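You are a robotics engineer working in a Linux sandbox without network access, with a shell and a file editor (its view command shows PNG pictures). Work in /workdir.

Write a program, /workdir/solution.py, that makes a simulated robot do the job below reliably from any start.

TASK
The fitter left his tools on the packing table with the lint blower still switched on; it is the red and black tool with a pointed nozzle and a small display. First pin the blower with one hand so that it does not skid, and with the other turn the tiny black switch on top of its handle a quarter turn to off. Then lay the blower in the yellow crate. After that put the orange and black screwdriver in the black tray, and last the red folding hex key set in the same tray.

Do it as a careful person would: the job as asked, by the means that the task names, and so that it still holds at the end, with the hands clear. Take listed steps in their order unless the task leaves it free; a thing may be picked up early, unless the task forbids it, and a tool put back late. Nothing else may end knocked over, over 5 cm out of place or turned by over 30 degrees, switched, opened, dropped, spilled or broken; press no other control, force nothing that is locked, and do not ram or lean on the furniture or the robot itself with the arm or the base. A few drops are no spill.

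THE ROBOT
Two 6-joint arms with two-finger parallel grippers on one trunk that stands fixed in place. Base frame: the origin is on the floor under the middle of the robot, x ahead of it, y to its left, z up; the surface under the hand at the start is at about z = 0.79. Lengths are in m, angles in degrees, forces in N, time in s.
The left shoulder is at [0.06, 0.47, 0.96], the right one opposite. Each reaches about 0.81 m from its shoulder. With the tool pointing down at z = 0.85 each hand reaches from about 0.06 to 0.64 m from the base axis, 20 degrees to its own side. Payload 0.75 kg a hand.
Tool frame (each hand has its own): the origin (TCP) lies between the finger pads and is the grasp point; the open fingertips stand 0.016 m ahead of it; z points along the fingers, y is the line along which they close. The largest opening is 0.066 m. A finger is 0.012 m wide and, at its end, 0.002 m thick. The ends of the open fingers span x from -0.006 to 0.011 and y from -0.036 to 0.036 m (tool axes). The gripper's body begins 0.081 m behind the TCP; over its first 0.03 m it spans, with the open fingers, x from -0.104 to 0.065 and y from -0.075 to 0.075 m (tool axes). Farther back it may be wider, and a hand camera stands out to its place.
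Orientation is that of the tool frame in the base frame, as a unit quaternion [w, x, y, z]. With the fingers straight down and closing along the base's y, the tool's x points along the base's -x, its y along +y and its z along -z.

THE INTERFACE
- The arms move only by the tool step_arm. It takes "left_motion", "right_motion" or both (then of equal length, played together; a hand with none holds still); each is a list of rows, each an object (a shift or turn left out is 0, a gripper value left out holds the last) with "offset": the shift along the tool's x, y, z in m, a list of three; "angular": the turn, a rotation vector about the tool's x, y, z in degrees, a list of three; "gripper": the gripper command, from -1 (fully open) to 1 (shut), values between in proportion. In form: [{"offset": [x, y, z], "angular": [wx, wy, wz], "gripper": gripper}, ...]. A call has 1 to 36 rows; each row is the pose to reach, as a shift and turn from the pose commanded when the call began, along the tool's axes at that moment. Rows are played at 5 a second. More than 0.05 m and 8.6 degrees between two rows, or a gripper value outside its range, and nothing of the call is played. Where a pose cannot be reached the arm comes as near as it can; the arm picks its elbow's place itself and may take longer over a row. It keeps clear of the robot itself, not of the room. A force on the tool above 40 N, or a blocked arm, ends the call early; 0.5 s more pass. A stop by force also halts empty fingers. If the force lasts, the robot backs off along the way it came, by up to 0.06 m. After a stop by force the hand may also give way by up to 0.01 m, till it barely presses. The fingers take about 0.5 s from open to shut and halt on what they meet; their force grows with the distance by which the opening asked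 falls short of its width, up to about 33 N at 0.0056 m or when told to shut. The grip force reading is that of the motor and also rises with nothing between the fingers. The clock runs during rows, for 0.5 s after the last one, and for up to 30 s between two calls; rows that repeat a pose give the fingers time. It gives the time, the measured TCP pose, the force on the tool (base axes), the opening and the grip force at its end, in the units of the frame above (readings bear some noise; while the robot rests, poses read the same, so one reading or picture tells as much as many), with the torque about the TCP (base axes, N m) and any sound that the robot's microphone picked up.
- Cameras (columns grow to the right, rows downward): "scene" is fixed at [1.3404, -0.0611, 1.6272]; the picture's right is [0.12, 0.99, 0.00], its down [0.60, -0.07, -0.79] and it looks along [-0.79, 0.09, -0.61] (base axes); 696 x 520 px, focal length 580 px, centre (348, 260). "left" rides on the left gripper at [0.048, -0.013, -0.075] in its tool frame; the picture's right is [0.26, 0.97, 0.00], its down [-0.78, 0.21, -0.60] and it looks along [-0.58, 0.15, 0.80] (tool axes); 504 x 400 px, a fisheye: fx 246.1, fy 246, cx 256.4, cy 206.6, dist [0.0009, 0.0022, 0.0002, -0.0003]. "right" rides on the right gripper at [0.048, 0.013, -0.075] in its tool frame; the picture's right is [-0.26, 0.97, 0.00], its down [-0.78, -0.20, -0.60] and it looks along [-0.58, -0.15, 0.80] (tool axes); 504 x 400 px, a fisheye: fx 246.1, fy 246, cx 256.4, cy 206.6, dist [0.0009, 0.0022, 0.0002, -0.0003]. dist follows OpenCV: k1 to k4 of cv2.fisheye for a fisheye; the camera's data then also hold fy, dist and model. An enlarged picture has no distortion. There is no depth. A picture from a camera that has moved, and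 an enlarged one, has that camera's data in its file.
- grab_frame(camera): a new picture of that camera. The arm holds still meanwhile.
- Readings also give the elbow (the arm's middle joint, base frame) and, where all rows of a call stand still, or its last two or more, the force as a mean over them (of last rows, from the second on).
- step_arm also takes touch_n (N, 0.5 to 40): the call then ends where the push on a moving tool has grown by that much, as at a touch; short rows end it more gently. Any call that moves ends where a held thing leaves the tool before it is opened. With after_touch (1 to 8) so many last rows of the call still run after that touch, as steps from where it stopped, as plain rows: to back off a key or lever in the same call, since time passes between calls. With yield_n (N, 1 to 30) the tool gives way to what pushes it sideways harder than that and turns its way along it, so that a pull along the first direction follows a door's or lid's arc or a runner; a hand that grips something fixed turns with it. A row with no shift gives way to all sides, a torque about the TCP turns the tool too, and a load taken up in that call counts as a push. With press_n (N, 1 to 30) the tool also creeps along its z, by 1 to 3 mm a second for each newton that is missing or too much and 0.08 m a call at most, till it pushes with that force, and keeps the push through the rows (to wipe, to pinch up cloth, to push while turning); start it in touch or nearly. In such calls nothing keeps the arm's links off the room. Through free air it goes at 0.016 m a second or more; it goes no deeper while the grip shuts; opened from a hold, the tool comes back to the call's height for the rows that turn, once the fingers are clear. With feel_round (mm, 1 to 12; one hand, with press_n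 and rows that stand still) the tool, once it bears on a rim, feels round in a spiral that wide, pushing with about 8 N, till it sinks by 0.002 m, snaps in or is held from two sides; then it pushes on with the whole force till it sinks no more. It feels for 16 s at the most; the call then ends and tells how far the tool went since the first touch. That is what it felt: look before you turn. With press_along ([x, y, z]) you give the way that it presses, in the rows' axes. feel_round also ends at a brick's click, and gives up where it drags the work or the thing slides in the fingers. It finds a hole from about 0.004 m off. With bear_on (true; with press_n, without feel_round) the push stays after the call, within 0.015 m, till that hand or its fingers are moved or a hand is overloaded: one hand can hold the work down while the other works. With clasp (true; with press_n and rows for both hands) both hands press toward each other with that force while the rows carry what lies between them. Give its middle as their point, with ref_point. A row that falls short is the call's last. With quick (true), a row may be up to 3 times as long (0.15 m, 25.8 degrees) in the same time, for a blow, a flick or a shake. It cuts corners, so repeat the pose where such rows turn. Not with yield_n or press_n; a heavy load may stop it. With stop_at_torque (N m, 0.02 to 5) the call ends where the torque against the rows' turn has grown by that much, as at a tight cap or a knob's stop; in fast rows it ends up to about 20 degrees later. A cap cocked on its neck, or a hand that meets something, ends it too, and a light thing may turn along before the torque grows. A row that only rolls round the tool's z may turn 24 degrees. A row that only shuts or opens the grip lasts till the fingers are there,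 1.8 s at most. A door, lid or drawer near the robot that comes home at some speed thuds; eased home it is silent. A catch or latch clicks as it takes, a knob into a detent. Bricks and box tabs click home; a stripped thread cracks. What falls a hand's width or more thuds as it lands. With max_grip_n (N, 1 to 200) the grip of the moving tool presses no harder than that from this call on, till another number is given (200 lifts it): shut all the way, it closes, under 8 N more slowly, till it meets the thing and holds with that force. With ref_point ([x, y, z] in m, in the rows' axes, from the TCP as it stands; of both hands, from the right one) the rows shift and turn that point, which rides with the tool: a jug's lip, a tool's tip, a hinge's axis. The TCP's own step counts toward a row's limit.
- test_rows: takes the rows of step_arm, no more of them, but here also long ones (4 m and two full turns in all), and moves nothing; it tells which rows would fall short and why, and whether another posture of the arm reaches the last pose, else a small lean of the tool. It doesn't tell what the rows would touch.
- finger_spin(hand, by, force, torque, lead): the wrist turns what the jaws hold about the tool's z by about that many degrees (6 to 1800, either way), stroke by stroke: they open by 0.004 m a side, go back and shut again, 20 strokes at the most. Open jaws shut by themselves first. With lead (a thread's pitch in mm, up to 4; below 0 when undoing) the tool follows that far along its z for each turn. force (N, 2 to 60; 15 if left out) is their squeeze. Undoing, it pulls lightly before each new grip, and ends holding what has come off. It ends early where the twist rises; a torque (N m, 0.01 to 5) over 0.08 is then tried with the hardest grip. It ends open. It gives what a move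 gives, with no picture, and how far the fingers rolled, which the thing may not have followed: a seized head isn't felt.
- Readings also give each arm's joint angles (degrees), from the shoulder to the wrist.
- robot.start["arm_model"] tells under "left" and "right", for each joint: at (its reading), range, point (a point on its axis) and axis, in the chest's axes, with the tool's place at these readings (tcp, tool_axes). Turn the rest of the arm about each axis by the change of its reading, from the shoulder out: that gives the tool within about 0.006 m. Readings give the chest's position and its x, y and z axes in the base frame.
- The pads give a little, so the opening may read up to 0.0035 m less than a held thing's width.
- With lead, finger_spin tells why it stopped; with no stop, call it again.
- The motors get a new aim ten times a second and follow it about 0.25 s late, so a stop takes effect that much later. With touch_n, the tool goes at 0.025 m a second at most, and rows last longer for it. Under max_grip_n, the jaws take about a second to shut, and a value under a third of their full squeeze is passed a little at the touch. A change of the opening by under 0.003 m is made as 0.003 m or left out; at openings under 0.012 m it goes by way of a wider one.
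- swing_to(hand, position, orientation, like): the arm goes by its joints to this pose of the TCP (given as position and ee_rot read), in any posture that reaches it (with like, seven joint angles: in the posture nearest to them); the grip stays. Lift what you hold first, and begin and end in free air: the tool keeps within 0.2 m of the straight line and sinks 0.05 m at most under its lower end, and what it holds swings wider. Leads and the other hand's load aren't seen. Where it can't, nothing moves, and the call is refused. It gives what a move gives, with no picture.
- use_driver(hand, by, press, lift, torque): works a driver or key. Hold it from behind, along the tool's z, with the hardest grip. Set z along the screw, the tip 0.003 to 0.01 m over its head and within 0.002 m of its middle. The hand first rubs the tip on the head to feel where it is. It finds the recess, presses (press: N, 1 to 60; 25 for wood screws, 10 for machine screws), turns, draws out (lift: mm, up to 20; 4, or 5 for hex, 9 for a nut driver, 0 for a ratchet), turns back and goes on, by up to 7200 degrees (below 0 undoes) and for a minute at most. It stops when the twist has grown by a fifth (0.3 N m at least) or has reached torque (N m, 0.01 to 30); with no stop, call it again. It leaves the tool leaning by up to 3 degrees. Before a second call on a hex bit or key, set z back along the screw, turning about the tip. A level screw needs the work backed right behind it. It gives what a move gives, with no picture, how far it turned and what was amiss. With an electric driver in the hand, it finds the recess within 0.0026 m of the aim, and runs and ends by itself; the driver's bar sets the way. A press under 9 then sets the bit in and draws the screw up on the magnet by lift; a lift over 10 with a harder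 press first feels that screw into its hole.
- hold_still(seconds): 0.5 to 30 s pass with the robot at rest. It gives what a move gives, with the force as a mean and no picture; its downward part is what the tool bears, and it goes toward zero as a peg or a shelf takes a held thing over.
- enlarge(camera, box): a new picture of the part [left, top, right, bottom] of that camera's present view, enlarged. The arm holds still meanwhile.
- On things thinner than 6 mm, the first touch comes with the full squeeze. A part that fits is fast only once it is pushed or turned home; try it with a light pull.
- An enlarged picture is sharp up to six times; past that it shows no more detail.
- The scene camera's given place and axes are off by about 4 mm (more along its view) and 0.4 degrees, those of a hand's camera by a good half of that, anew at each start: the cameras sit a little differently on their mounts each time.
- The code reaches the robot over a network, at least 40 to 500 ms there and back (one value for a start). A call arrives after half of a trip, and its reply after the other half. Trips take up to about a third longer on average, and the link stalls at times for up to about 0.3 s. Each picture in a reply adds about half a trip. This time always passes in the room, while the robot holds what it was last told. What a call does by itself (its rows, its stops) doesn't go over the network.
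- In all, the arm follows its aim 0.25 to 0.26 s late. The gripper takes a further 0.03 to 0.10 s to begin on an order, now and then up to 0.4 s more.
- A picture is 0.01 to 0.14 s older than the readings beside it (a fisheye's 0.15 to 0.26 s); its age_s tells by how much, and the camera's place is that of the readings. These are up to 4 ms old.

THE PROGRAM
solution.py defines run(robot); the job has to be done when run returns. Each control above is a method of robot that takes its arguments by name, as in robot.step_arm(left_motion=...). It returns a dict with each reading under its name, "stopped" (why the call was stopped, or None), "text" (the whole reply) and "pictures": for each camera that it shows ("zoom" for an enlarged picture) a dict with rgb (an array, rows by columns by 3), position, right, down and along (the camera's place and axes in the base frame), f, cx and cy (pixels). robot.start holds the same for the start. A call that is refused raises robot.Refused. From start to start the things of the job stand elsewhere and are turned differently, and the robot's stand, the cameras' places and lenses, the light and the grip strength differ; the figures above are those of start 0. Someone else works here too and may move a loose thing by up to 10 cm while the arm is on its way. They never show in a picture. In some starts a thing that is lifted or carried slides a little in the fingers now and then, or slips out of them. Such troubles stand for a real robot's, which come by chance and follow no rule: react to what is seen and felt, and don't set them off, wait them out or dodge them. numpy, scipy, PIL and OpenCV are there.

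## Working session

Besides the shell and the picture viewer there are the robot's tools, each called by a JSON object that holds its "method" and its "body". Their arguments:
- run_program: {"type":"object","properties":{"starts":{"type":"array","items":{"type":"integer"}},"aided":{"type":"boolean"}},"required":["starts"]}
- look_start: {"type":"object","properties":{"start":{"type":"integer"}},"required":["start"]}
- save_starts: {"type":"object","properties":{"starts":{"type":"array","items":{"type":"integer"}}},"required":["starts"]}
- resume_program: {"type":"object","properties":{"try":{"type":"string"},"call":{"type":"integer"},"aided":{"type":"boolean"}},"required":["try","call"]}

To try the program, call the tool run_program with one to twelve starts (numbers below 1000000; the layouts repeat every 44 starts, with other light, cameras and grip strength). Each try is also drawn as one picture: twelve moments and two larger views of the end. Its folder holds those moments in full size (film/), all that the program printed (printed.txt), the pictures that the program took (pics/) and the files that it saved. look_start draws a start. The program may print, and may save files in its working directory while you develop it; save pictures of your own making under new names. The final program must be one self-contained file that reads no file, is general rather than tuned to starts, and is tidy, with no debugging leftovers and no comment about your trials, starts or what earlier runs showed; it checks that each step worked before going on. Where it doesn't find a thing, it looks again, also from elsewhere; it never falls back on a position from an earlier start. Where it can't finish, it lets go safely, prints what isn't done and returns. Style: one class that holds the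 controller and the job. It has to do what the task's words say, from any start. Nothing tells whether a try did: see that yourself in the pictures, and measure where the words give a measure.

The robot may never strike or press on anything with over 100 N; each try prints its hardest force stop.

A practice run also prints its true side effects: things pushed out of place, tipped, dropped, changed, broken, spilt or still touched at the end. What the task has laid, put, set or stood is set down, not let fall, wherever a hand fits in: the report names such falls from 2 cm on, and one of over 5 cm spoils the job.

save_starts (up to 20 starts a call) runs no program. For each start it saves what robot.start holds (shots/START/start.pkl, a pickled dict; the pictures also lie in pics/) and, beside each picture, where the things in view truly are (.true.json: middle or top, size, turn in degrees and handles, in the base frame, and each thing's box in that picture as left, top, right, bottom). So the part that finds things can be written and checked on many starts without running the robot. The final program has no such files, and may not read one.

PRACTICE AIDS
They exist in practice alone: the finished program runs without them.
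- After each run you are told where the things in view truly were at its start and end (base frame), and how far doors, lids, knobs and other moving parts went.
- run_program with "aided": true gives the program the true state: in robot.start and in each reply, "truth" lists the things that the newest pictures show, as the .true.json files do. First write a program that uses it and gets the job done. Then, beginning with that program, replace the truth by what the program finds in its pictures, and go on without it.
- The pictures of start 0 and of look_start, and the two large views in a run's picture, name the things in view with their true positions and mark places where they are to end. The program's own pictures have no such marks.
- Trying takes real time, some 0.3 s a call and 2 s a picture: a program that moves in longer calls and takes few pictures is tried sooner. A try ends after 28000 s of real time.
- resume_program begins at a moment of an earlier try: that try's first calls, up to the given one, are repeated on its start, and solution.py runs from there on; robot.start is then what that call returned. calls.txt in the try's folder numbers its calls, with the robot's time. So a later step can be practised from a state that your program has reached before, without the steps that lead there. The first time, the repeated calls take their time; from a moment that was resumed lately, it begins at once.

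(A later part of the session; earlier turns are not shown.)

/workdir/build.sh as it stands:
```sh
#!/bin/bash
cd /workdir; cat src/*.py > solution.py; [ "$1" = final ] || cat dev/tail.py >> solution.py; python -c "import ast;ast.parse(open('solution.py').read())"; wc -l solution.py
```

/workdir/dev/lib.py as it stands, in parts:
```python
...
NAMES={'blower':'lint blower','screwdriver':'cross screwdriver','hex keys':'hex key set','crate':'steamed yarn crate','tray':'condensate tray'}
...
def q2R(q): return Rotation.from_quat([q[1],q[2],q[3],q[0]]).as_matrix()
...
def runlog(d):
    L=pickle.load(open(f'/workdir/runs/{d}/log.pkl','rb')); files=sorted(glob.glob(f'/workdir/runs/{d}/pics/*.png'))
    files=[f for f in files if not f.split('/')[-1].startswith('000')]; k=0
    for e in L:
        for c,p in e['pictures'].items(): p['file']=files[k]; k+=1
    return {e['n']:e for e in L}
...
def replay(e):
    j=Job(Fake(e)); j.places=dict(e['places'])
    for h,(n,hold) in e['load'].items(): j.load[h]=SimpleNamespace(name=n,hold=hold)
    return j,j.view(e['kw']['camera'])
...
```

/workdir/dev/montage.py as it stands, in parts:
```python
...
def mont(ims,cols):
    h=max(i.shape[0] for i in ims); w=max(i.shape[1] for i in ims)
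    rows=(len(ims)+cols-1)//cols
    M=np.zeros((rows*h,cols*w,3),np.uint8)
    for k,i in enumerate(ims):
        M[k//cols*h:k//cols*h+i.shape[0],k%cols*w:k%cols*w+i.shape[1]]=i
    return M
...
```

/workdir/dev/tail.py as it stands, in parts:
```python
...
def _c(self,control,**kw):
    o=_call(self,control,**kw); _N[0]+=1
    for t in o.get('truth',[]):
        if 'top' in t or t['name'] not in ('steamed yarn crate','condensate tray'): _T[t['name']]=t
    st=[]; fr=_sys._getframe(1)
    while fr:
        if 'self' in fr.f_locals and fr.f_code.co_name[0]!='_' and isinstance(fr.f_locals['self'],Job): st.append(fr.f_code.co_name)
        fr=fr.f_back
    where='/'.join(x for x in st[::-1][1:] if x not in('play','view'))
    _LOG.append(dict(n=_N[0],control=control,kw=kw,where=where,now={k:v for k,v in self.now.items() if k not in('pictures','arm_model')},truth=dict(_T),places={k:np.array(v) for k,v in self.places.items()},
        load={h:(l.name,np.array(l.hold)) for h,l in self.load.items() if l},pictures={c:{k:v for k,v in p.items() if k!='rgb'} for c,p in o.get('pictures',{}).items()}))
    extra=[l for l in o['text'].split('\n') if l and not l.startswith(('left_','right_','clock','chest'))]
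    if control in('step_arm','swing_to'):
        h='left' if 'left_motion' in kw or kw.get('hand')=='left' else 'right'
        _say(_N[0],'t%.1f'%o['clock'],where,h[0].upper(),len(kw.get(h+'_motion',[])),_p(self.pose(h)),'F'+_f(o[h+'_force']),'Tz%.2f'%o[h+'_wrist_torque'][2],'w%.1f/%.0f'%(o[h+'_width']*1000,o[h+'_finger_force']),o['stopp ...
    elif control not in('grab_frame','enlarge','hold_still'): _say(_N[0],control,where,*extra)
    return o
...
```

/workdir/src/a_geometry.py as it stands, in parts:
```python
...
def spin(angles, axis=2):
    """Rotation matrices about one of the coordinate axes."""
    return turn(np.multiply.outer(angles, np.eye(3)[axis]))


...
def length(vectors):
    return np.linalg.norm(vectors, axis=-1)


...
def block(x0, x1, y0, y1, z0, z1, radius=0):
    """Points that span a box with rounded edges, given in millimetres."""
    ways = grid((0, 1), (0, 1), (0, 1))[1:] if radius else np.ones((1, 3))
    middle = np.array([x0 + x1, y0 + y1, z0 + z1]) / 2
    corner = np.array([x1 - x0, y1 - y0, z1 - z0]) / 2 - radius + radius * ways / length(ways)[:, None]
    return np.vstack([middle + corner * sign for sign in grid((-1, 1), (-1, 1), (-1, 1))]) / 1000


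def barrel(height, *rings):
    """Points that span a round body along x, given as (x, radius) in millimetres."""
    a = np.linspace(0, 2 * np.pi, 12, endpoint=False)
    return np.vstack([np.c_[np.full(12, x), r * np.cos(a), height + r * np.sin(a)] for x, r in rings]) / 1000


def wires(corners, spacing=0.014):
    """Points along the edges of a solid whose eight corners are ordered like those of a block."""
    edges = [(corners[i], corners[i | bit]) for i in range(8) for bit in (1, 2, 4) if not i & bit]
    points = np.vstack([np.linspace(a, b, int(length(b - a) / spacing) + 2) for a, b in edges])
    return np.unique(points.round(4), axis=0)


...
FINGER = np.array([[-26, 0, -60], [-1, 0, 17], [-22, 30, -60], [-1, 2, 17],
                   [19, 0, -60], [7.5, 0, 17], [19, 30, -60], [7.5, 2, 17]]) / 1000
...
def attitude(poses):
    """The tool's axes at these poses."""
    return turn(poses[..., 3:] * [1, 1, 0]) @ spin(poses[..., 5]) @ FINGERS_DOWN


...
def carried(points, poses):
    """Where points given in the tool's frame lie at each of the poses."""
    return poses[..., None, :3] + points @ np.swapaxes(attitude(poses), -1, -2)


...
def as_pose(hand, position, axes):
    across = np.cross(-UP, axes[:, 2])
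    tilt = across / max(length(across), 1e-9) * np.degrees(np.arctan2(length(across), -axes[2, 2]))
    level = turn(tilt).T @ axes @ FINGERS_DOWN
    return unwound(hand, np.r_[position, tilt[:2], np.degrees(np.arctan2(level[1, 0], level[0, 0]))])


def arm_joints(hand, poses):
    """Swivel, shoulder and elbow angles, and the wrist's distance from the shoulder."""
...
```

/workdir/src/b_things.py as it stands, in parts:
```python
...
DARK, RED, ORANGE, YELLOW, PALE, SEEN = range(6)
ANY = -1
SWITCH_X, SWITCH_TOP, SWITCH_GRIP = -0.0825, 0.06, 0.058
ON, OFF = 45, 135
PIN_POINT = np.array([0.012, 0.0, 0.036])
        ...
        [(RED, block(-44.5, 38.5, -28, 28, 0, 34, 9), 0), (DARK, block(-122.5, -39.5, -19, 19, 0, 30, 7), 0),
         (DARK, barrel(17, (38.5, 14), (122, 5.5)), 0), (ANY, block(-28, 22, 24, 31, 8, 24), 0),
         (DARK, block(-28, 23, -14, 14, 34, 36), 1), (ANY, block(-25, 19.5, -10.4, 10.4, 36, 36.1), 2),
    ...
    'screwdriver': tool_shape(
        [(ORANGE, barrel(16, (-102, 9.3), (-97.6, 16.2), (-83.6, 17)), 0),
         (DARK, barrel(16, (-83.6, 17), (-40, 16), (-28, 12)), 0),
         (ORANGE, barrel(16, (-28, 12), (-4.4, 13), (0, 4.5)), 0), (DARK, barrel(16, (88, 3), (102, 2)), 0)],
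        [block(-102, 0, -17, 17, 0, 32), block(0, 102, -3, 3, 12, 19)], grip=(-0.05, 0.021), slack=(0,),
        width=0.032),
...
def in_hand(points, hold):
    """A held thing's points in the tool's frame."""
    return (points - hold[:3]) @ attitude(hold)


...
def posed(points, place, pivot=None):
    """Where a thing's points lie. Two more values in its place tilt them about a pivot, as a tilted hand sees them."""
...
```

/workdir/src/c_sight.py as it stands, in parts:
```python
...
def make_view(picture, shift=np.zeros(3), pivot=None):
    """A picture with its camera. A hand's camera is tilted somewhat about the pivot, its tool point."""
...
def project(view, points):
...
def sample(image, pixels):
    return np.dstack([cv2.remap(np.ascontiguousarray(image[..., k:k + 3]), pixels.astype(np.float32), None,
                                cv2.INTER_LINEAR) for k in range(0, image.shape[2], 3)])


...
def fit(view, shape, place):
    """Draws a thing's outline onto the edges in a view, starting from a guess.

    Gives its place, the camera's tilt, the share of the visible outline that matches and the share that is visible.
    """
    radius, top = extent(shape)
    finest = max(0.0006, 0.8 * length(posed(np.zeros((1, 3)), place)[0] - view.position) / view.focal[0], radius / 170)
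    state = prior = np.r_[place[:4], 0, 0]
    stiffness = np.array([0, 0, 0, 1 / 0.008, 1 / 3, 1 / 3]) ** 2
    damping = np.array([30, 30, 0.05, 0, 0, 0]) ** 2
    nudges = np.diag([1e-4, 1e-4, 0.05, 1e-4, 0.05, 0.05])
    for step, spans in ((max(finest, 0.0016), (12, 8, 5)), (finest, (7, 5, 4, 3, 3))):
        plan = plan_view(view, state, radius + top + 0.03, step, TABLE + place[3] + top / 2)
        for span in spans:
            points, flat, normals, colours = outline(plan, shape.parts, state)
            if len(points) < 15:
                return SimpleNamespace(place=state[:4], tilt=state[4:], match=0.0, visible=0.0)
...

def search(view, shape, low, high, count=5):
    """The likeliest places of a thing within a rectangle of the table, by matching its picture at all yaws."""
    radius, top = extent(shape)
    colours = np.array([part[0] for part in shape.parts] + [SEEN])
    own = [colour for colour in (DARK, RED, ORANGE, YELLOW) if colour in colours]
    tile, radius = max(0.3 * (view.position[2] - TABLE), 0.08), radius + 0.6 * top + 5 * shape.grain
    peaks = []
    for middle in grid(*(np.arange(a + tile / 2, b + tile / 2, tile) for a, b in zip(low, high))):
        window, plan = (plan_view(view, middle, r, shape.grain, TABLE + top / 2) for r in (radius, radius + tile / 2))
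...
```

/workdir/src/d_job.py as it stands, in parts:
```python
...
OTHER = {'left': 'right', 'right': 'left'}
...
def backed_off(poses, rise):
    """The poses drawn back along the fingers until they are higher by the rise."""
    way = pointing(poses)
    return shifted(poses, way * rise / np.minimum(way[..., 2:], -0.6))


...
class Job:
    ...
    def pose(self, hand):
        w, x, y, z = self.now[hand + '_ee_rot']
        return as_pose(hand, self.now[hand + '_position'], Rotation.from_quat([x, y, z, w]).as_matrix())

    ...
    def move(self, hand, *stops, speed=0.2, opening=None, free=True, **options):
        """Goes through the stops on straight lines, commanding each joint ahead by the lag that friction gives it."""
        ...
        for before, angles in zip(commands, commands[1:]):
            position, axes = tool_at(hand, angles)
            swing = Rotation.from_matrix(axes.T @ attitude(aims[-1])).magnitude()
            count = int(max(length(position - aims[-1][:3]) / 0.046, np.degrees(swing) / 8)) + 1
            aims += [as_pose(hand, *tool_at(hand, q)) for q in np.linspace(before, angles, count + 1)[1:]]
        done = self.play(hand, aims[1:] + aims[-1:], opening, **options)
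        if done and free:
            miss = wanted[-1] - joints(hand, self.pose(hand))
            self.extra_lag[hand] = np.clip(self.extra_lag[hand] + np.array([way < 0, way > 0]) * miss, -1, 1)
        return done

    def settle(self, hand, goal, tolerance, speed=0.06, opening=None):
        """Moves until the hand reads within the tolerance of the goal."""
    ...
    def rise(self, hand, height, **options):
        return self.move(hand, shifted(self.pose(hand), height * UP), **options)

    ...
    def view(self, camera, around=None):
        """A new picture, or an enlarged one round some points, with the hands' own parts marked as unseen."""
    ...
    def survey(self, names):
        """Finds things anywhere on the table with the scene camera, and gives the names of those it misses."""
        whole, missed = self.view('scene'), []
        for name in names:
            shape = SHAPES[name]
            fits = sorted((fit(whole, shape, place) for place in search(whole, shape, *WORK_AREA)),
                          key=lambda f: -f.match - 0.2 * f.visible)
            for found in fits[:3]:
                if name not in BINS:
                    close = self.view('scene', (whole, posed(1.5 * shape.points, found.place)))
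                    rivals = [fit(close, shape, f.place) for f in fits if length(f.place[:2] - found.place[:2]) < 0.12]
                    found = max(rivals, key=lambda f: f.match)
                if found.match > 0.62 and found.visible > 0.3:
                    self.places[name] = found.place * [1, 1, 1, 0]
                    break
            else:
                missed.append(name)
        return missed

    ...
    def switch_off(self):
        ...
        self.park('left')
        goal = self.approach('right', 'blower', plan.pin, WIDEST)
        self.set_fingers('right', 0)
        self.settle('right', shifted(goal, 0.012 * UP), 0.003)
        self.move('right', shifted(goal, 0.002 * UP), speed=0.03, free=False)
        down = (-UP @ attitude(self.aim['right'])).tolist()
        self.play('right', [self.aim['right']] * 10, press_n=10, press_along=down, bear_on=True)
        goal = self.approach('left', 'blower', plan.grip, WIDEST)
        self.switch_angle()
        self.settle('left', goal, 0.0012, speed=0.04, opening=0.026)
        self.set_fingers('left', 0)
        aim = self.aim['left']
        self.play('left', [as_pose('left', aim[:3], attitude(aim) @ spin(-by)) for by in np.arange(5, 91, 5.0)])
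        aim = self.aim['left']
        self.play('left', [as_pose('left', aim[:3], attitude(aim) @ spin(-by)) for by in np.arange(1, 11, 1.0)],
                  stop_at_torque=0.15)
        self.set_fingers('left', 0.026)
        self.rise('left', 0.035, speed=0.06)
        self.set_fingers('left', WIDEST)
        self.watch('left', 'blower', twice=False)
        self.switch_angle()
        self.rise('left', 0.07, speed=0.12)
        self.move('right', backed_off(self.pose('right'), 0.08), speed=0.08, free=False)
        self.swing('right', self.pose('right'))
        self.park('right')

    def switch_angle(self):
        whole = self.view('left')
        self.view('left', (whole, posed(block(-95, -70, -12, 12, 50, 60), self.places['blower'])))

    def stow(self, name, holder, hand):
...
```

```bash
cd /workdir; python - <<'EOF'
def sub(p,*pairs):
    s=open(p).read()
    for a,b in pairs:
        assert a in s,(p,a); s=s.replace(a,b)
    open(p,'w').write(s)
open('dev/ed.py','w').write('''def sub(p,*pairs):
    p='/workdir/'+p; s=open(p).read()
    for a,b in pairs:
        assert s.count(a)==1,(p,s.count(a),a); s=s.replace(a,b)
    open(p,'w').write(s)
''')
sub('src/a_geometry.py',('''def barrel(height, *rings):
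    """Points that span a round body along x, given as (x, radius) in millimetres."""''','''def barrel(*rings):
    """Points that span a round body along x, given as rings (x, height, radius) in millimetres."""'''),
('height + r * np.sin(a)] for x, r in rings','z + r * np.sin(a)] for x, z, r in rings'))
sub('src/b_things.py',('barrel(17, (38.5, 14), (122, 5.5))','barrel((38.5, 17, 14), (122, 17, 5.5))'),
('''        [(ORANGE, barrel(16, (-102, 9.3), (-97.6, 16.2), (-83.6, 17)), 0),
         (DARK, barrel(16, (-83.6, 17), (-40, 16), (-28, 12)), 0),
         (ORANGE, barrel(16, (-28, 12), (-4.4, 13), (0, 4.5)), 0), (DARK, barrel(16, (88, 3), (102, 2)), 0)],
        [block(-102, 0, -17, 17, 0, 32), block(0, 102, -3, 3, 12, 19)], grip=(-0.05, 0.021)''',
'''        [(ORANGE, barrel((-102, 17.5, 8), (-97, 17, 15.5), (-88, 16.5, 17)), 0),
         (ANY, barrel((-88, 16.5, 17), (-74, 16, 17)), 0),
         (DARK, barrel((-74, 16, 17), (-38, 13.5, 16), (-32, 13, 14.5)), 0),
         (ANY, barrel((-32, 13, 14.5), (-22, 12.5, 13)), 0),
         (ORANGE, barrel((-22, 12.5, 13), (-3, 11.5, 13), (1, 11, 4.5)), 0),
         (DARK, barrel((88, 6, 2.5), (99, 5, 2.5), (102, 5, 1)), 0)],
        [block(-102, 0, -17, 17, 0, 32), block(0, 102, -3, 3, 2, 14)], grip=(-0.055, 0.021)'''))
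sub('src/c_sight.py',("stiffness = np.array([0, 0, 0, 1 / 0.008, 1 / 3, 1 / 3]) ** 2","stiffness = np.array([0, 0, 0, 1 / (0.012 if view.pivot is None else 0.005), 1 / 3, 1 / 3]) ** 2"),
('''def search(view''','''def find_mark(view, place, tilt):
    """The white mark on the switch: its direction on the blower, the switch's middle as it implies, and its contrast."""
    steps = 0.0002 * np.arange(-80, 81)
    x, y = np.meshgrid(steps, steps)
    points = np.dstack([SWITCH_X + x, y, np.full_like(x, SWITCH_TOP)]).reshape(-1, 3)
    pixels = project(view, posed(points, np.r_[place, tilt], view.pivot)).reshape(x.shape + (2,))
    light = np.sqrt(sample(view.rgb, pixels).min(2).astype(np.float32) / 255)
    x, y = x[55:-55, 55:-55], y[55:-55, 55:-55]
    best = (-1.0, 0, None)
    for angle in range(0, 360, 5):
        way = spin(angle)[:2, :2]
        along, across = np.moveaxis(np.dstack([x, y]) @ way * 1000, -1, 0)
        patches = [(np.abs(along - a) < da) & (np.abs(across - b) < db)
                   for a, da, b, db in ((0, 1.9, 0, 0.5), (0, 1.9, 1.7, 0.5), (0, 1.9, -1.7, 0.5), (-3.8, 0.8, 0, 1.5))]
        mark, *beside = [cv2.filter2D(light, -1, np.float32(patch) / patch.sum()) for patch in patches]
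        middle_x, middle_y = steps - MARK_RADIUS * way[0, 0], steps - MARK_RADIUS * way[1, 0]
        contrast = (mark - np.max(beside, 0)) * (np.hypot(middle_x, middle_y[:, None]) < 0.005)
        _, score, _, (column, row) = cv2.minMaxLoc(contrast)
        best = max(best, (score, angle, (middle_x[column], middle_y[row])))
    return SimpleNamespace(contrast=best[0], angle=best[1], offset=np.array(best[2]))


def search(view'''))
sub('src/b_things.py',("ON, OFF = 45, 135","ON, OFF, MARK_RADIUS = 45, 135, 0.0055"))
sub('src/d_job.py',("np.array([way < 0, way > 0]) * miss, -1, 1)","0.7 * np.array([way < 0, way > 0]) * miss, -1, 1)"),
("        self.switch_angle()\n        self.settle('left', goal, 0.0012,","        self.switch_angle()\n        self.settle('left', goal, 0.002,"),
("self.move('right', backed_off(self.pose('right'), 0.08), speed=0.08, free=False)","self.rise('right', 0.06, speed=0.08, free=False)"),
("""        self.view('left', (whole, posed(block(-95, -70, -12, 12, 50, 60), self.places['blower'])))
""","""        close = self.view('left', (whole, posed(block(-95, -70, -12, 12, 50, 60), self.places['blower'])))
        return find_mark(close, self.places['blower'], self.tilt)
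"""),
("""                self.places[name] = found.place
                if before""","""                self.places[name], self.tilt = found.place, found.tilt
                if before"""),
("found.match > 0.62","found.match > 0.55"))
sub('dev/tail.py',("('left_','right_','clock','chest')","('left_','right_','clock','chest','left joints','right joints')"))
EOF
./build.sh; cd dev; python - <<'EOF'
from lib import *
L=runlog('008_start4')
for n,t in ((26,[-1,.8]),(39,[-1.2,-.1])):
    j,v=replay(L[n]); print(find_mark(v,j.places['blower'],t))
EOF
```

```text
1042 solution.py
namespace(contrast=0.5088031888008118, angle=45, offset=array([-0.   , -0.001]))
namespace(contrast=0.4945206642150879, angle=135, offset=array([-0.001, -0.001]))
```

{"method": "run_program", "body": {"starts": [0,1,2,3,6,10,16,23], "aided": true}}

```text
start 0: the program ran to its end; ended at 207 s after 127 calls; force stops 1, the hardest at 40 N; side effects: hex keys is still touched; picture: runs/009_start0/film.png
truly, at the start (base frame, m): lint blower middle [0.411, 0.072, 0.807], turned -46.0 degrees; lint blower switch middle [0.354, 0.131, 0.835], turned to 90.0 degrees (shut 0.0, open 90.0); steamed yarn crate top [0.491, 0.564, 0.794], turned -160.0 degrees; cross screwdriver middle [0.264, -0.153, 0.805], turned -117.0 degrees; condensate tray top [0.573, -0.315, 0.794], turned -72.0 degrees; hex key set middle [0.599, -0.054, 0.804], turned -30.0 degrees; wax ring middle [0.65, 0.109, 0.798], turned -90.0 degrees
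truly, at the end (base frame, m): lint blower middle [0.495, 0.559, 0.811], turned 21.0 degrees; lint blower switch middle [0.418, 0.53, 0.839], turned to 0.0 degrees (shut 0.0, open 90.0); steamed yarn crate top [0.491, 0.564, 0.794], turned -160.0 degrees; cross screwdriver middle [0.56, -0.318, 0.809], turned -71.0 degrees; condensate tray top [0.575, -0.314, 0.794], turned -72.0 degrees; hex key set middle [0.61, -0.332, 0.808], turned 93.0 degrees; condensate tray middle [0.575, -0.314, 0.82], turned -72.0 degrees; rust yarn ball middle [0.855, -0.251, 0.839]; rust yarn ball middle [0.893, -0.381, 0.839]; rust yarn ball middle [0.829, -0.065, 0.839]; rust yarn ball middle [0.989, -0.146, 0.839]; wax ring middle [0.65, 0.109, 0.798], turned -90.0 degrees
truly, parts that move: lint blower switch turns from 0 (shut) to 90 (open) degrees: 90 at the start, -0 to 90 on the way, 0 at the end
the blower lies elsewhere now
the hex keys did not come down

start 1: the program ran to its end; ended at 162 s after 90 calls; force stops 3, the hardest at 40 N; side effects: blower is still touched; picture: runs/009_start1/film.png
truly, at the start (base frame, m): lint blower middle [0.464, 0.063, 0.807], turned -31.0 degrees; lint blower switch middle [0.393, 0.105, 0.835], turned to 90.0 degrees (shut 0.0, open 90.0); steamed yarn crate top [0.515, 0.399, 0.794], turned -88.0 degrees; cross screwdriver middle [0.343, -0.519, 0.805], turned 103.0 degrees; condensate tray top [0.511, -0.538, 0.794], turned -89.0 degrees; hex key set middle [0.685, -0.243, 0.804], turned -138.0 degrees
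truly, at the end (base frame, m): lint blower middle [0.458, 0.056, 0.81], turned -38.0 degrees; lint blower switch middle [0.395, 0.106, 0.845], turned to 0.0 degrees (shut 0.0, open 90.0); steamed yarn crate top [0.515, 0.399, 0.794], turned -88.0 degrees; cross screwdriver middle [0.343, -0.519, 0.805], turned 103.0 degrees; condensate tray top [0.511, -0.538, 0.794], turned -89.0 degrees; hex key set middle [0.685, -0.243, 0.804], turned -138.0 degrees; wax ring middle [0.65, -0.087, 0.798], turned -90.0 degrees; steamed yarn crate middle [0.515, 0.399, 0.84], turned -88.0 degrees
truly, parts that move: lint blower switch turns from 0 (shut) to 90 (open) degrees: 90 at the start, -0 to 90 on the way, 0 at the end
the right hand was held up on its way
the left hand was held up on its way

start 2: the program ran to its end; ended at 205 s after 140 calls; force stops 4, the hardest at 40 N; side effects: blower is still touched; picture: runs/009_start2/film.png
truly, at the start (base frame, m): lint blower middle [0.468, -0.015, 0.807], turned -34.0 degrees; lint blower switch middle [0.4, 0.031, 0.835], turned to 90.0 degrees (shut 0.0, open 90.0); steamed yarn crate top [0.495, 0.423, 0.794], turned 170.0 degrees; cross screwdriver middle [0.3, -0.221, 0.805], turned 31.0 degrees; condensate tray top [0.405, -0.51, 0.794], turned 63.0 degrees; hex key set middle [0.58, -0.177, 0.804], turned 135.0 degrees; condensate tray middle [0.405, -0.51, 0.82], turned 63.0 degrees
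truly, at the end (base frame, m): lint blower middle [0.476, -0.006, 0.809], turned -12.0 degrees; lint blower switch middle [0.395, 0.01, 0.839], turned to 0.0 degrees (shut 0.0, open 90.0); steamed yarn crate top [0.495, 0.423, 0.794], turned 170.0 degrees; cross screwdriver middle [0.3, -0.221, 0.805], turned 31.0 degrees; condensate tray top [0.405, -0.51, 0.794], turned 63.0 degrees; hex key set middle [0.58, -0.177, 0.804], turned 135.0 degrees; wax ring middle [0.65, -0.032, 0.798], turned -90.0 degrees; steamed yarn crate middle [0.495, 0.423, 0.84], turned 170.0 degrees
truly, parts that move: lint blower switch turns from 0 (shut) to 90 (open) degrees: 90 at the start, -0 to 90 on the way, 0 at the end
the right hand was held up on its way
the right hand was held up on its way
the left hand was held up on its way

start 3: the program ran to its end; ended at 93 s after 59 calls; force stops 1, the hardest at 40 N; side effects: blower is still touched; picture: runs/009_start3/film.png
truly, at the start (base frame, m): lint blower middle [0.45, -0.079, 0.807], turned -23.0 degrees; lint blower switch middle [0.373, -0.048, 0.835], turned to 90.0 degrees (shut 0.0, open 90.0); steamed yarn crate top [0.521, 0.268, 0.794], turned -55.0 degrees; cross screwdriver middle [0.33, -0.533, 0.805], turned -117.0 degrees; condensate tray top [0.584, -0.572, 0.794], turned -30.0 degrees; hex key set middle [0.603, -0.307, 0.804], turned 29.0 degrees; steamed yarn crate middle [0.521, 0.268, 0.84], turned -55.0 degrees
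truly, at the end (base frame, m): lint blower middle [0.522, -0.026, 0.816], turned -18.0 degrees; lint blower switch middle [0.445, -0.001, 0.847], turned to 0.0 degrees (shut 0.0, open 90.0); steamed yarn crate top [0.521, 0.268, 0.794], turned -55.0 degrees; cross screwdriver middle [0.33, -0.533, 0.805], turned -117.0 degrees; condensate tray top [0.584, -0.572, 0.794], turned -30.0 degrees; hex key set middle [0.603, -0.307, 0.804], turned 29.0 degrees; wax ring middle [0.7, -0.145, 0.798], turned -90.0 degrees; steamed yarn crate middle [0.521, 0.268, 0.84], turned -55.0 degrees; rust yarn ball middle [0.879, -0.015, 0.839]
truly, parts that move: lint blower switch turns from 0 (shut) to 90 (open) degrees: 90 at the start, -0 to 90 on the way, 0 at the end
the blower lies elsewhere now
the left hand was held up on its way

start 6: the program ran to its end; ended at 112 s after 62 calls; force stops 0; side effects: none; picture: runs/009_start6/film.png
truly, at the start (base frame, m): lint blower middle [0.431, -0.232, 0.807], turned -86.0 degrees; lint blower switch middle [0.425, -0.15, 0.835], turned to 90.0 degrees (shut 0.0, open 90.0); steamed yarn crate top [0.447, 0.3, 0.794], turned -37.0 degrees; cross screwdriver middle [0.275, -0.34, 0.805], turned 118.0 degrees; condensate tray top [0.526, -0.561, 0.794], turned -4.0 degrees; hex key set middle [0.573, -0.296, 0.804], turned 65.0 degrees; steamed yarn crate middle [0.447, 0.3, 0.84], turned -37.0 degrees; condensate tray middle [0.526, -0.561, 0.82], turned -4.0 degrees
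truly, at the end (base frame, m): lint blower middle [0.323, -0.035, 0.807], turned -89.0 degrees; lint blower switch middle [0.322, 0.047, 0.835], turned to 0.0 degrees (shut 0.0, open 90.0); steamed yarn crate top [0.447, 0.3, 0.794], turned -37.0 degrees; cross screwdriver middle [0.275, -0.34, 0.805], turned 118.0 degrees; condensate tray top [0.526, -0.561, 0.794], turned -4.0 degrees; hex key set middle [0.573, -0.296, 0.804], turned 65.0 degrees; steamed yarn crate middle [0.447, 0.3, 0.84], turned -37.0 degrees; wax ring middle [0.65, -0.132, 0.798], turned -90.0 degrees
truly, parts that move: lint blower switch turns from 0 (shut) to 90 (open) degrees: 90 at the start, -0 to 90 on the way, 0 at the end
the blower is not between the fingers

start 10: the program ran to its end; ended at 244 s after 116 calls; force stops 0; side effects: none; picture: runs/009_start10/film.png
truly, at the start (base frame, m): lint blower middle [0.426, 0.173, 0.807], turned -27.0 degrees; lint blower switch middle [0.353, 0.21, 0.835], turned to 90.0 degrees (shut 0.0, open 90.0); steamed yarn crate top [0.443, 0.584, 0.794], turned 112.0 degrees; cross screwdriver middle [0.366, -0.097, 0.805], turned 87.0 degrees; condensate tray top [0.599, -0.33, 0.794], turned -27.0 degrees; hex key set middle [0.445, -0.092, 0.804], turned 63.0 degrees; wax ring middle [0.65, 0.11, 0.798], turned -90.0 degrees
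truly, at the end (base frame, m): lint blower middle [0.456, 0.58, 0.811], turned -69.0 degrees; lint blower switch middle [0.426, 0.657, 0.839], turned to 0.0 degrees (shut 0.0, open 90.0); steamed yarn crate top [0.443, 0.584, 0.794], turned 112.0 degrees; cross screwdriver middle [0.608, -0.314, 0.809], turned -30.0 degrees; condensate tray top [0.6, -0.329, 0.794], turned -27.0 degrees; hex key set middle [0.633, -0.374, 0.808], turned -27.0 degrees
truly, parts that move: lint blower switch turns from 0 (shut) to 90 (open) degrees: 90 at the start, -0 to 90 on the way, 0 at the end
the hex keys lies elsewhere now

start 16: the program ran to its end; ended at 210 s after 113 calls; force stops 0; side effects: none; picture: runs/009_start16/film.png
truly, at the start (base frame, m): lint blower middle [0.363, 0.05, 0.807], turned -154.0 degrees; lint blower switch middle [0.437, 0.087, 0.835], turned to 90.0 degrees (shut 0.0, open 90.0); steamed yarn crate top [0.484, 0.481, 0.794], turned 172.0 degrees; cross screwdriver middle [0.325, -0.206, 0.805], turned -14.0 degrees; condensate tray top [0.539, -0.402, 0.794], turned -95.0 degrees; hex key set middle [0.662, -0.169, 0.804], turned -177.0 degrees; condensate tray middle [0.539, -0.402, 0.82], turned -95.0 degrees
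truly, at the end (base frame, m): lint blower middle [0.471, 0.505, 0.811], turned 155.0 degrees; lint blower switch middle [0.546, 0.471, 0.839], turned to 0.0 degrees (shut 0.0, open 90.0); steamed yarn crate top [0.484, 0.481, 0.794], turned 172.0 degrees; cross screwdriver middle [0.557, -0.404, 0.809], turned 82.0 degrees; condensate tray top [0.54, -0.402, 0.794], turned -95.0 degrees; hex key set middle [0.509, -0.376, 0.808], turned 71.0 degrees
truly, parts that move: lint blower switch turns from 0 (shut) to 90 (open) degrees: 90 at the start, -0 to 90 on the way, 0 at the end

start 23: the program ran to its end; ended at 71 s after 50 calls; force stops 3, the hardest at 40 N; side effects: blower is still touched; picture: runs/009_start23/film.png
truly, at the start (base frame, m): lint blower middle [0.377, -0.013, 0.807], turned -165.0 degrees; lint blower switch middle [0.456, 0.009, 0.835], turned to 90.0 degrees (shut 0.0, open 90.0); steamed yarn crate top [0.501, 0.468, 0.794], turned 100.0 degrees; cross screwdriver middle [0.361, -0.281, 0.805], turned 151.0 degrees; condensate tray top [0.644, -0.463, 0.794], turned -12.0 degrees; hex key set middle [0.673, -0.166, 0.804], turned -40.0 degrees
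truly, at the end (base frame, m): lint blower middle [0.375, -0.005, 0.821], turned -169.0 degrees; lint blower switch middle [0.455, 0.011, 0.853], turned to 0.1 degrees (shut 0.0, open 90.0); steamed yarn crate top [0.501, 0.468, 0.794], turned 100.0 degrees; cross screwdriver middle [0.361, -0.281, 0.805], turned 151.0 degrees; condensate tray top [0.644, -0.463, 0.794], turned -12.0 degrees; hex key set middle [0.673, -0.166, 0.804], turned -40.0 degrees; wax ring middle [0.65, -0.032, 0.798], turned -90.0 degrees; rust yarn ball middle [0.829, 0.035, 0.839]; rust yarn ball middle [0.855, -0.151, 0.839]
truly, parts that move: lint blower switch turns from 0 (shut) to 90 (open) degrees: 90 at the start, -0 to 90 on the way, 0.1 at the end
the left hand was held up on its way
```

```bash
cd /workdir; for s in 1 2 3 23 0; do echo "== $s"; grep -B1 -A0 -E '^!!' runs/009_start$s/log.txt | grep -v '^--' | cut -c1-250; done; echo; tail -12 runs/009_start6/log.txt | cut -c1-200; grep -h switch_angle runs/009_*/log.txt | cut -c1-150
```

```text
== 1
39 t72.9 switch_off/park/travel/move R 21 [489 28 1050][60 10 76] F[3 3 -1] Tz-0.25 w65.6/0 stopped in row 7 (right hand): the force on the tool passed its limit at 40 N (the readings are from after the stop) (hand on the other arm); the commanded po
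!! the right hand was held up on its way
90 t161.4 stow/travel/move L 24 [411 99 827][13 20 -37] F[-22 21 3] Tz-0.03 w37.7/32 stopped in row 4 (left hand): the force on the tool passed its limit at 40 N (the readings are from after the stop); the commanded pose is now the measured one stops
!! the left hand was held up on its way
== 2
44 t67.5 switch_off/park/travel/move R 19 [501 -32 1007][52 17 91] F[17 10 4] Tz-0.28 w65.8/0 stopped in row 5 (right hand): the force on the tool passed its limit at 40 N (the readings are from after the stop); the commanded pose is now the measured
!! the right hand was held up on its way
85 t126.4 switch_off/park/travel/move R 21 [494 -32 1000][50 19 92] F[-20 -12 -6] Tz-0.32 w65.5/0 stopped in row 5 (right hand): the force on the tool passed its limit at 40 N (the readings are from after the stop) (hand on the other arm); the comman
!! the right hand was held up on its way
140 t204.7 stow/travel/move L 26 [414 8 813][3 -0 -13] F[8 -9 0] Tz0.05 w37.7/33 stopped in row 4 (left hand): the force on the tool passed its limit at 40 N (the readings are from after the stop); the commanded pose is now the measured one stops so 
!! the left hand was held up on its way
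== 3
   recognise #48 blower [522.0 -33.7 341.1 1.4] tilt[-1.7 -0.1] m0.87 v0.81 err[-3.0 -6.7 0.1]
!! the blower lies elsewhere now
59 t92.8 stow/travel/move L 23 [464 -12 826][-6 -20 -20] F[-8 10 -1] Tz-0.08 w37.7/33 stopped in row 2 (left hand): the force on the tool passed its limit at 40 N (the readings are from after the stop); the commanded pose is now the measured one stop
!! the left hand was held up on its way
== 23
50 t71.4 stow/travel/move L 24 [436 1 827][2 -8 10] F[-22 30 -4] Tz-0.01 w37.8/30 stopped in row 5 (left hand): the force on the tool passed its limit at 40 N (the readings are from after the stop); the commanded pose is now the measured one stops so
!! the left hand was held up on its way
== 0
   recognise #51 blower [379.3 153.8 310.3 -5.3] tilt[2.1 -2.8] m0.94 v0.82 err[6.3 -2.2 -4.7]
!! the blower lies elsewhere now
127 t207.0 stow/set_down/move R 7 [612 -336 828][14 -1 91] F[14 1 20] Tz0.16 w35.5/33  stops so far: 1, the hardest at 40 N err[3.2 1.5 16.0]
!! the hex keys did not come down

52 t91.2 switch_off/park/rise/move R 8 [322 -66 950][48 11 37] F[-1 0 -10] Tz-0.31 w0.0/24  err[-0.7 -1.0 0.2]
53 t94.5 switch_off/park/travel/move R 13 [149 -239 1079][-5 2 69] F[-2 -10 -9] Tz0.05 w65.6/0  err[-0.6 0.6 -1.1]
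   plan_transfer left blower 0.0 [-60 0 24][0 0 0]
54 t100.5 stow/pick/approach/travel/move L 25 [322 21 942][0 0 -88] F[-11 20 -4] Tz0.03 w62.1/0  err[0.0 0.4 1.7]
   recognise #55 blower [324.5 -36.3 271.9 -0.1] tilt[0.0 0.7] m0.96 v1.00 err[0.5 2.7 0.9]
56 t103.2 stow/pick/approach/move L 8 [323 24 880][-0 0 -88] F[2 -3 6] Tz-0.01 w62.1/0  err[-0.3 -0.1 -0.4]
   recognise #57 blower [325.2 -35.2 272.2 -0.2] tilt[-0.3 0.4] m0.97 v1.00 err[1.2 3.8 1.2]
   recognise #59 blower [325.3 -35.2 272.2 -0.2] tilt[-0.3 0.5] m0.97 v1.00 err[1.3 3.8 1.2]
60 t108.0 stow/pick/settle/move L 10 [323 24 814][-0 0 -88] F[1 -4 5] Tz-0.02 w62.1/0  err[0.1 -0.8 0.1]
61 t109.3 stow/pick/set_fingers L 2 [323 24 814][-0 1 -88] F[4 -7 7] Tz0.07 w37.7/33 
62 t111.7 stow/pick/rise/move L 7 [324 24 847][-0 1 -88] F[1 -1 1] Tz0.03 w0.0/20 stopped in row 7 (left hand): the held thing left the tool; the commanded pose is now the measured one stopped in row 
!! the blower is not between the fingers
   switch_angle #28 namespace(contrast=0.5951337814331055, angle=45, offset=array([ 0.00011091, -0.00308909])) truth 90.0
   switch_angle #38 namespace(contrast=0.612105131149292, angle=135, offset=array([ 0.00048909, -0.00268909])) truth 0.0
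   switch_angle #24 namespace(contrast=0.5863125920295715, angle=45, offset=array([ 0.00071091, -0.00108909])) truth 90.0
   switch_angle #34 namespace(contrast=0.6094826459884644, angle=135, offset=array([ 0.00168909, -0.00088909])) truth 0.0
   switch_angle #64 namespace(contrast=0.5735177397727966, angle=135, offset=array([ 0.00168909, -0.00128909])) truth 0.0
   switch_angle #74 namespace(contrast=0.5827617645263672, angle=135, offset=array([ 0.00268909, -0.00088909])) truth 0.0
   switch_angle #24 namespace(contrast=0.5327056646347046, angle=45, offset=array([-0.00108909,  0.00071091])) truth 90.0
   switch_angle #34 namespace(contrast=0.5882581472396851, angle=135, offset=array([-5.10912703e-04, -8.90872965e-05])) truth 0.0
   switch_angle #24 namespace(contrast=0.5860915184020996, angle=45, offset=array([-0.00168909, -0.00148909])) truth 90.0
   switch_angle #35 namespace(contrast=0.5360803008079529, angle=135, offset=array([-0.00131091, -0.00168909])) truth 0.0
   switch_angle #28 namespace(contrast=0.5456266403198242, angle=45, offset=array([ 0.00031091, -0.00248909])) truth 90.0
   switch_angle #39 namespace(contrast=0.5688016414642334, angle=135, offset=array([ 0.00068909, -0.00168909])) truth 0.0
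   switch_angle #68 namespace(contrast=0.561678409576416, angle=140, offset=array([ 0.00181324, -0.00193533])) truth 0.0
   switch_angle #80 namespace(contrast=0.5564607381820679, angle=135, offset=array([ 0.00108909, -0.00228909])) truth 0.0
   switch_angle #111 namespace(contrast=0.5684518218040466, angle=135, offset=array([ 0.00148909, -0.00228909])) truth 0.0
   switch_angle #124 namespace(contrast=0.5614544153213501, angle=135, offset=array([ 0.00148909, -0.00308909])) truth 0.0
   switch_angle #24 namespace(contrast=0.5111908912658691, angle=45, offset=array([0.00191091, 0.00011091])) truth 90.0
   switch_angle #34 namespace(contrast=0.436860591173172, angle=135, offset=array([ 8.90872965e-05, -4.89087297e-04])) truth 0.1
   switch_angle #25 namespace(contrast=0.5643779039382935, angle=45, offset=array([ 0.00011091, -0.00188909])) truth 90.0
   switch_angle #37 namespace(contrast=0.5581611394882202, angle=135, offset=array([ 0.00168909, -0.00148909])) truth 0.0
   switch_angle #38 namespace(contrast=0.4896346926689148, angle=45, offset=array([-0.00028909,  0.00031091])) truth 90.0
   switch_angle #48 namespace(contrast=0.5145528316497803, angle=135, offset=array([-3.10912703e-04, -8.90872965e-05])) truth 0.0
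```

```bash
cd /workdir; show(){ awk -v a=$2 -v b=$3 '$1+0==a{p=1} p{print} $1+0>=b{exit}' runs/$1/log.txt | sed 's/stopped in row/STOP/; s/the force on the tool passed its limit at//; s/(the readings are from after the stop)//; s/; the commanded pose.*//' | cut -c1-170; }; declare -f show > dev/show.sh; show 009_start23 31 50; echo; show 009_start2 33 44; echo; show 009_start2 131 140; grep -m1 'left the tool' runs/009_start6/log.txt | cut -c100-500
```

```text
31 t46.1 switch_off/set_fingers L 2 [461 1 852][-7 -5 -21] F[9 -11 5] Tz-0.02 w65.8/0  stops so far: 1, the hardest at 40 N
   recognise #32 blower [379.3 -18.0 190.3 -0.7] tilt[-0.2 -1.5] m0.88 v0.46 err[-1.7 -4.0 -0.7]
   switch_angle #34 namespace(contrast=0.436860591173172, angle=135, offset=array([ 8.90872965e-05, -4.89087297e-04])) truth 0.1
35 t49.1 switch_off/rise/move L 7 [460 2 922][-10 -8 -21] F[-17 22 -6] Tz-0.01 w65.8/0  stops so far: 1, the hardest at 40 N err[-0.5 0.5 0.0]
36 t51.3 switch_off/rise/move R 8 [359 -20 896][-0 -49 66] F[0 -2 -9] Tz0.36 w0.0/23  stops so far: 1, the hardest at 40 N err[1.4 1.8 -0.3]
37 t52.1 switch_off/swing R 0 [358 -20 894][-0 -49 66] F[1 1 4] Tz0.06 w0.0/23  stops so far: 1, the hardest at 40 N
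38 t54.1 switch_off/park/rise/move R 7 [357 -21 944][-1 -48 66] F[2 -1 -8] Tz0.36 w0.0/23  stops so far: 1, the hardest at 40 N err[-0.6 -1.0 -5.8]
39 t57.4 switch_off/park/travel/move R 13 [151 -239 1079][-5 2 69] F[-5 -10 -9] Tz0.00 w65.6/0  stops so far: 1, the hardest at 40 N err[0.7 0.7 -1.2]
   plan_transfer left blower 0.3 [-60 0 24][0 8 180]
40 t59.8 stow/pick/approach/travel/move L 8 [420 -8 942][-4 -11 10] F[-18 26 -8] Tz-0.10 w61.8/0  stops so far: 1, the hardest at 40 N err[0.9 -0.8 2.5]
   recognise #41 blower [383.0 -20.3 190.6 -0.0] tilt[-0.0 -1.1] m1.00 v0.70 err[2.0 -6.3 -0.4]
42 t62.2 stow/pick/approach/move L 8 [432 -12 891][-2 -11 11] F[4 -8 7] Tz0.05 w61.8/0  stops so far: 1, the hardest at 40 N err[1.5 -4.0 11.0]
   recognise #43 blower [382.3 -20.0 190.6 -0.1] tilt[-0.1 -0.6] m1.00 v0.62 err[1.3 -6.0 -0.4]
   recognise #45 blower [382.3 -20.0 190.6 -0.1] tilt[-0.1 -0.6] m1.00 v0.62 err[1.3 -6.0 -0.4]
46 t66.6 stow/pick/settle/move L 11 [441 -8 812][-1 -10 11] F[-22 27 0] Tz-0.02 w61.8/0  stops so far: 1, the hardest at 40 N err[-0.5 0.9 -2.4]
47 t67.8 stow/pick/set_fingers L 2 [441 -8 811][-1 -10 11] F[-22 28 -0] Tz-0.01 w37.8/30  stops so far: 1, the hardest at 40 N
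48 t69.6 stow/pick/rise/move L 7 [438 -3 825][0 -9 10] F[-22 30 -5] Tz-0.04 w37.8/30 STOP 7 (left hand):  40 N 
50 t71.4 stow/travel/move L 24 [436 1 827][2 -8 10] F[-22 30 -4] Tz-0.01 w37.8/30 STOP 5 (left hand):  40 N 

33 t54.1 switch_off L 10 [400 33 841][0 -1 -73] F[-3 4 -2] Tz-0.17 w13.0/32 
34 t55.5 switch_off/set_fingers L 2 [400 33 841][0 -1 -72] F[-2 3 -7] Tz-0.05 w26.0/0 
35 t57.2 switch_off/rise/move L 6 [400 33 877][0 -2 -72] F[3 -4 -7] Tz-0.01 w26.0/0  err[-0.1 0.1 0.9]
36 t58.4 switch_off/set_fingers L 2 [400 34 878][0 -1 -72] F[-2 3 -8] Tz-0.02 w66.0/0 
   recognise #37 blower [470.5 -13.7 323.6 -5.3] tilt[0.9 0.1] m0.99 v0.68 err[2.5 1.3 -2.4]
   switch_angle #39 namespace(contrast=0.5688016414642334, angle=135, offset=array([ 0.00068909, -0.00168909])) truth 0.0
40 t61.0 switch_off/rise/move L 6 [399 34 946][1 -1 -72] F[-13 18 -7] Tz0.00 w66.0/0  err[-0.3 0.2 -2.9]
41 t63.2 switch_off/rise/move R 8 [491 -32 885][49 21 93] F[-2 0 -7] Tz-0.38 w0.0/26  err[-0.2 -0.4 -21.9]
42 t64.0 switch_off/swing R 0 [490 -33 881][48 21 93] F[2 1 4] Tz-0.03 w0.0/26 
43 t66.0 switch_off/park/rise/move R 7 [492 -33 951][48 21 93] F[-4 -1 -8] Tz-0.33 w0.0/26  err[1.2 0.2 0.7]
44 t67.5 switch_off/park/travel/move R 19 [501 -32 1007][52 17 91] F[17 10 4] Tz-0.28 w65.8/0 STOP 5 (right hand):  40 N 

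(left hand): the held thing left the tool; the commanded pose is now the measured one stopped in row 7 (left hand): the held thing left the tool; the commanded pose is now the measured one err[0.7 -0.1 -1.8]
```

```bash
cd /workdir; . dev/show.sh; show 009_start0 107 127; cd dev; cat > a1.py <<'EOF'
from lib import *
rows=[]
for d in sorted(glob.glob('/workdir/runs/%s*'%sys.argv[1])):
    L=runlog(d.split('/')[-1])
    for e in L.values():
        if e['control']=='step_arm' and 'set_down' not in e['where']:
            h='left' if 'left_motion' in e['kw'] else 'right'; rows.append((e['now'][h+'_joint angles'][3],length(np.array(e['now'][h+'_force']))))
        if e['load'] and e['pictures']:
            h=list(e['load'])[0]; n,hold=e['load'][h]; t=e['truth'][NAMES[n]]; P=as_pose(h,e['now'][h+'_position'],q2R(e['now'][h+'_ee_rot']))
            exp=carried(in_hand(np.array([[0,0,t['size'][2]/2]]),hold),P)[0]
            print(d[-7:],e['n'],n,'tilt',t['tilt'],'centre in tool',((np.array(t['centre'])-exp)@attitude(P)*1000).round(0),end=' | ' if 'travel' in e['where'] else '\n') if 'watch' not in e['where'] or e['n']%2 else 0
r=np.array(rows)
for a in range(15,70,5):
    m=(r[:,0]>=a)&(r[:,0]<a+5)
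    if m.any(): print(a,m.sum(),r[m,1].max().round(0),end=' | ')
EOF
python a1.py 009
```

```text
_start0 61 blower tilt 3 centre in tool [ 3.  5. -1.]
_start0 63 blower tilt 9 centre in tool [-1.  1.  6.]
_start0 65 blower tilt 9 centre in tool [-1.  1.  7.]
_start0 82 screwdriver tilt 3 centre in tool [ 2. -3. -3.]
_start0 121 hex keys tilt 1 centre in tool [-2.  2.  5.]
_start0 123 hex keys tilt 4 centre in tool [-1.  1. 10.]
_start0 125 hex keys tilt 3 centre in tool [-0.  1. 11.]
_start1 89 blower tilt 1 centre in tool [ -7. -10.   3.]
start10 49 blower tilt 8 centre in tool [-3.  3.  5.]
start10 51 blower tilt 7 centre in tool [-6. -2.  4.]
start10 53 blower tilt 7 centre in tool [-5. -3.  4.]
start10 70 screwdriver tilt 1 centre in tool [-1. -6.  7.]
start10 105 hex keys tilt 0 centre in tool [-6. -2. 13.]
start10 107 hex keys tilt 3 centre in tool [-6.  0. 11.]
start10 109 hex keys tilt 4 centre in tool [-6.  1. 10.]
start16 50 blower tilt 2 centre in tool [-0.  0. -2.]
start16 83 screwdriver tilt 0 centre in tool [ 1. -1. -1.]
start16 85 screwdriver tilt 2 centre in tool [-0. -3. -0.]
start16 87 screwdriver tilt 2 centre in tool [ 0. -3. -0.]
start16 102 hex keys tilt 0 centre in tool [-5. -1.  4.]
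_start2 139 blower tilt 1 centre in tool [-1. -0. -4.]
start23 49 blower tilt 1 centre in tool [ 1.  5. -1.]
_start3 58 blower tilt 2 centre in tool [1. 7. 2.]
30 18 38.0 | 35 53 38.0 | 40 23 33.0 | 45 26 33.0 | 50 30 34.0 | 55 23 30.0 | 60 16 26.0 | 65 18 26.0 | 
```

```bash
cd /workdir; sed -i 's/\$1+0==a{p=1}/$1+0>=a{p=1}/' dev/show.sh; . dev/show.sh; show 009_start0 110 127; cd dev; cat > a2.py <<'EOF'
from lib import *
for d in sorted(glob.glob('/workdir/runs/%s*'%sys.argv[1])):
    L=runlog(d.split('/')[-1])
    for h in OTHER:
        r=[]
        for e in L.values():
            if h+'_motion' in e['kw'] and 'set_down' not in e['where']:
                P=as_pose(h,e['now'][h+'_position'],q2R(e['now'][h+'_ee_rot'])); r.append((arm_joints(h,P)[1],length(np.array(e['now'][h+'_force']))))
        r=np.array(r)
        if len(r): print(d[-7:],h[0],' '.join('%3.0f'%r[m,1].max() if (m:=(r[:,0]>=a)&(r[:,0]<b)).any() else '  -' for a,b in [(0,.45),(.45,.5),(.5,.54),(.54,.56),(.56,.57),(.57,.58),(.58,.59),(.59,.7)]),end='   ')
    print()
EOF
python a2.py 009
```

```text
114 t188.4 stow/pick/approach/move R 5 [409 -116 855][4 -14 1] F[12 16 -2] Tz-0.06 w59.5/0  stops so far: 1, the hardest at 40 N err[1.9 2.5 5.5]
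   recognise #115 hex keys [413.5 -114.3 0.8 3.7] tilt[-0.2 1.5] m0.88 v1.00 err[-2.5 -0.3 -2.2]
   recognise #117 hex keys [413.1 -114.4 0.8 3.8] tilt[-0.1 1.4] m0.87 v1.00 err[-2.9 -0.4 -2.2]
118 t192.2 stow/pick/settle/move R 8 [412 -113 815][0 -13 1] F[-10 -11 3] Tz-0.05 w59.5/0  stops so far: 1, the hardest at 40 N err[-1.0 1.0 -0.8]
119 t193.5 stow/pick/set_fingers R 2 [413 -112 816][0 -13 1] F[-11 -13 1] Tz0.10 w35.5/33  stops so far: 1, the hardest at 40 N
120 t195.5 stow/pick/rise/move R 7 [412 -113 847][0 -13 1] F[-1 -2 -11] Tz0.08 w35.5/33  stops so far: 1, the hardest at 40 N err[-1.4 -0.4 -3.9]
122 t200.0 stow/travel/move R 18 [607 -326 900][14 1 92] F[-21 -2 -3] Tz-0.11 w35.4/33  stops so far: 1, the hardest at 40 N err[-1.1 0.8 -1.6]
   recognise #123 tray [575.5 -308.5 106.5 -1.5] tilt[1.6 0.7] m0.90 v0.43 err[0.5 5.5 -1.5]
124 t202.0 stow/travel/move R 5 [609 -333 909][15 0 92] F[-5 -0 -10] Tz-0.14 w35.4/33  stops so far: 1, the hardest at 40 N err[-0.5 3.0 4.5]
   recognise #125 tray [575.0 -310.0 106.5 -0.9] tilt[1.8 0.1] m0.85 v0.48 err[-0.0 4.0 -1.5]
126 t205.0 stow/set_down/move R 10 [608 -336 834][14 1 92] F[3 0 5] Tz0.15 w35.4/33  stops so far: 1, the hardest at 40 N err[-0.3 1.8 -0.8]
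127 t207.0 stow/set_down/move R 7 [612 -336 828][14 -1 91] F[14 1 20] Tz0.16 w35.5/33  stops so far: 1, the hardest at 40 N err[3.2 1.5 16.0]
_start0 l  19  17  17   -   -   -   -   -   _start0 r  13  20  26  21  28  30  30  33   
_start1 l   8  17  26   -   -   -   -  38   _start1 r   8   -   -  22  25   -  33   7   
start10 l  15  20   -   -   -   -   -   -   start10 r  10  18  21  26   -   -  30  36   
start16 l  13   -  21  15  29   8   -   -   start16 r  14  17  24   9   -  26  29  10   
_start2 l  14   -   -  30  34  33  28  33   _start2 r   5   -   -  25  33  29  10  33   
start23 l   -   -   -   -   -   -   -  38   start23 r  14  21   -   -   -   -   -   -   
_start3 l   -   -   -  27  26  25  34  37   _start3 r   5   -   -   -  32   9  16  28   
_start6 l   -   -  22  23   -   -   -   -   _start6 r  16  15  19   -   6   -   -   -   
```

```bash
cd /workdir/dev; cat > s8.py <<'EOF'
from lib import *; from montage import *
acc={}
for d in sorted(glob.glob('/workdir/runs/009*')):
    L=runlog(d.split('/')[-1])
    for e in L.values():
        for c,p in e['pictures'].items():
            if c in OTHER and not e['load'] and e['now'][c+'_width']>.0655:
                g=cv2.imread(p['file']).max(2); acc.setdefault(c,[]).append((g<90,e,p))
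ims=[]
for c,A in acc.items():
    m=np.mean([a[0] for a in A],0); e,p=A[0][1:]; v=make_view(dict(p,rgb=np.ones((400,504,3),np.uint8)*200)); P=as_pose(c,e['now'][c+'_position'],q2R(e['now'][c+'_ee_rot']))
    im=cv2.cvtColor((255-200*m).astype(np.uint8),cv2.COLOR_GRAY2BGR)
    for F,col in ((FINGER,(0,0,255)),(np.array(eval(sys.argv[1]))/1000,(0,200,0))):
        for s in (-1,1):
            pts=carried(wires((F+[0,.034,0])*[1,s,1]),P); pts=pts[(pts-v.position)@v.axes[2]>0]
            cv2.polylines(im,[cv2.convexHull(project(v,pts).astype(np.int32))],True,col,1)
    ims.append(im)
cv2.imwrite('m.png',mont(ims,2))
EOF
python s8.py "[[-17,2,-60],[0,0,17],[-17,30,-60],[0,2,17],[17,2,-60],[7.5,0,17],[17,30,-60],[7.5,2,17]]"
```

```text
(no output)
```

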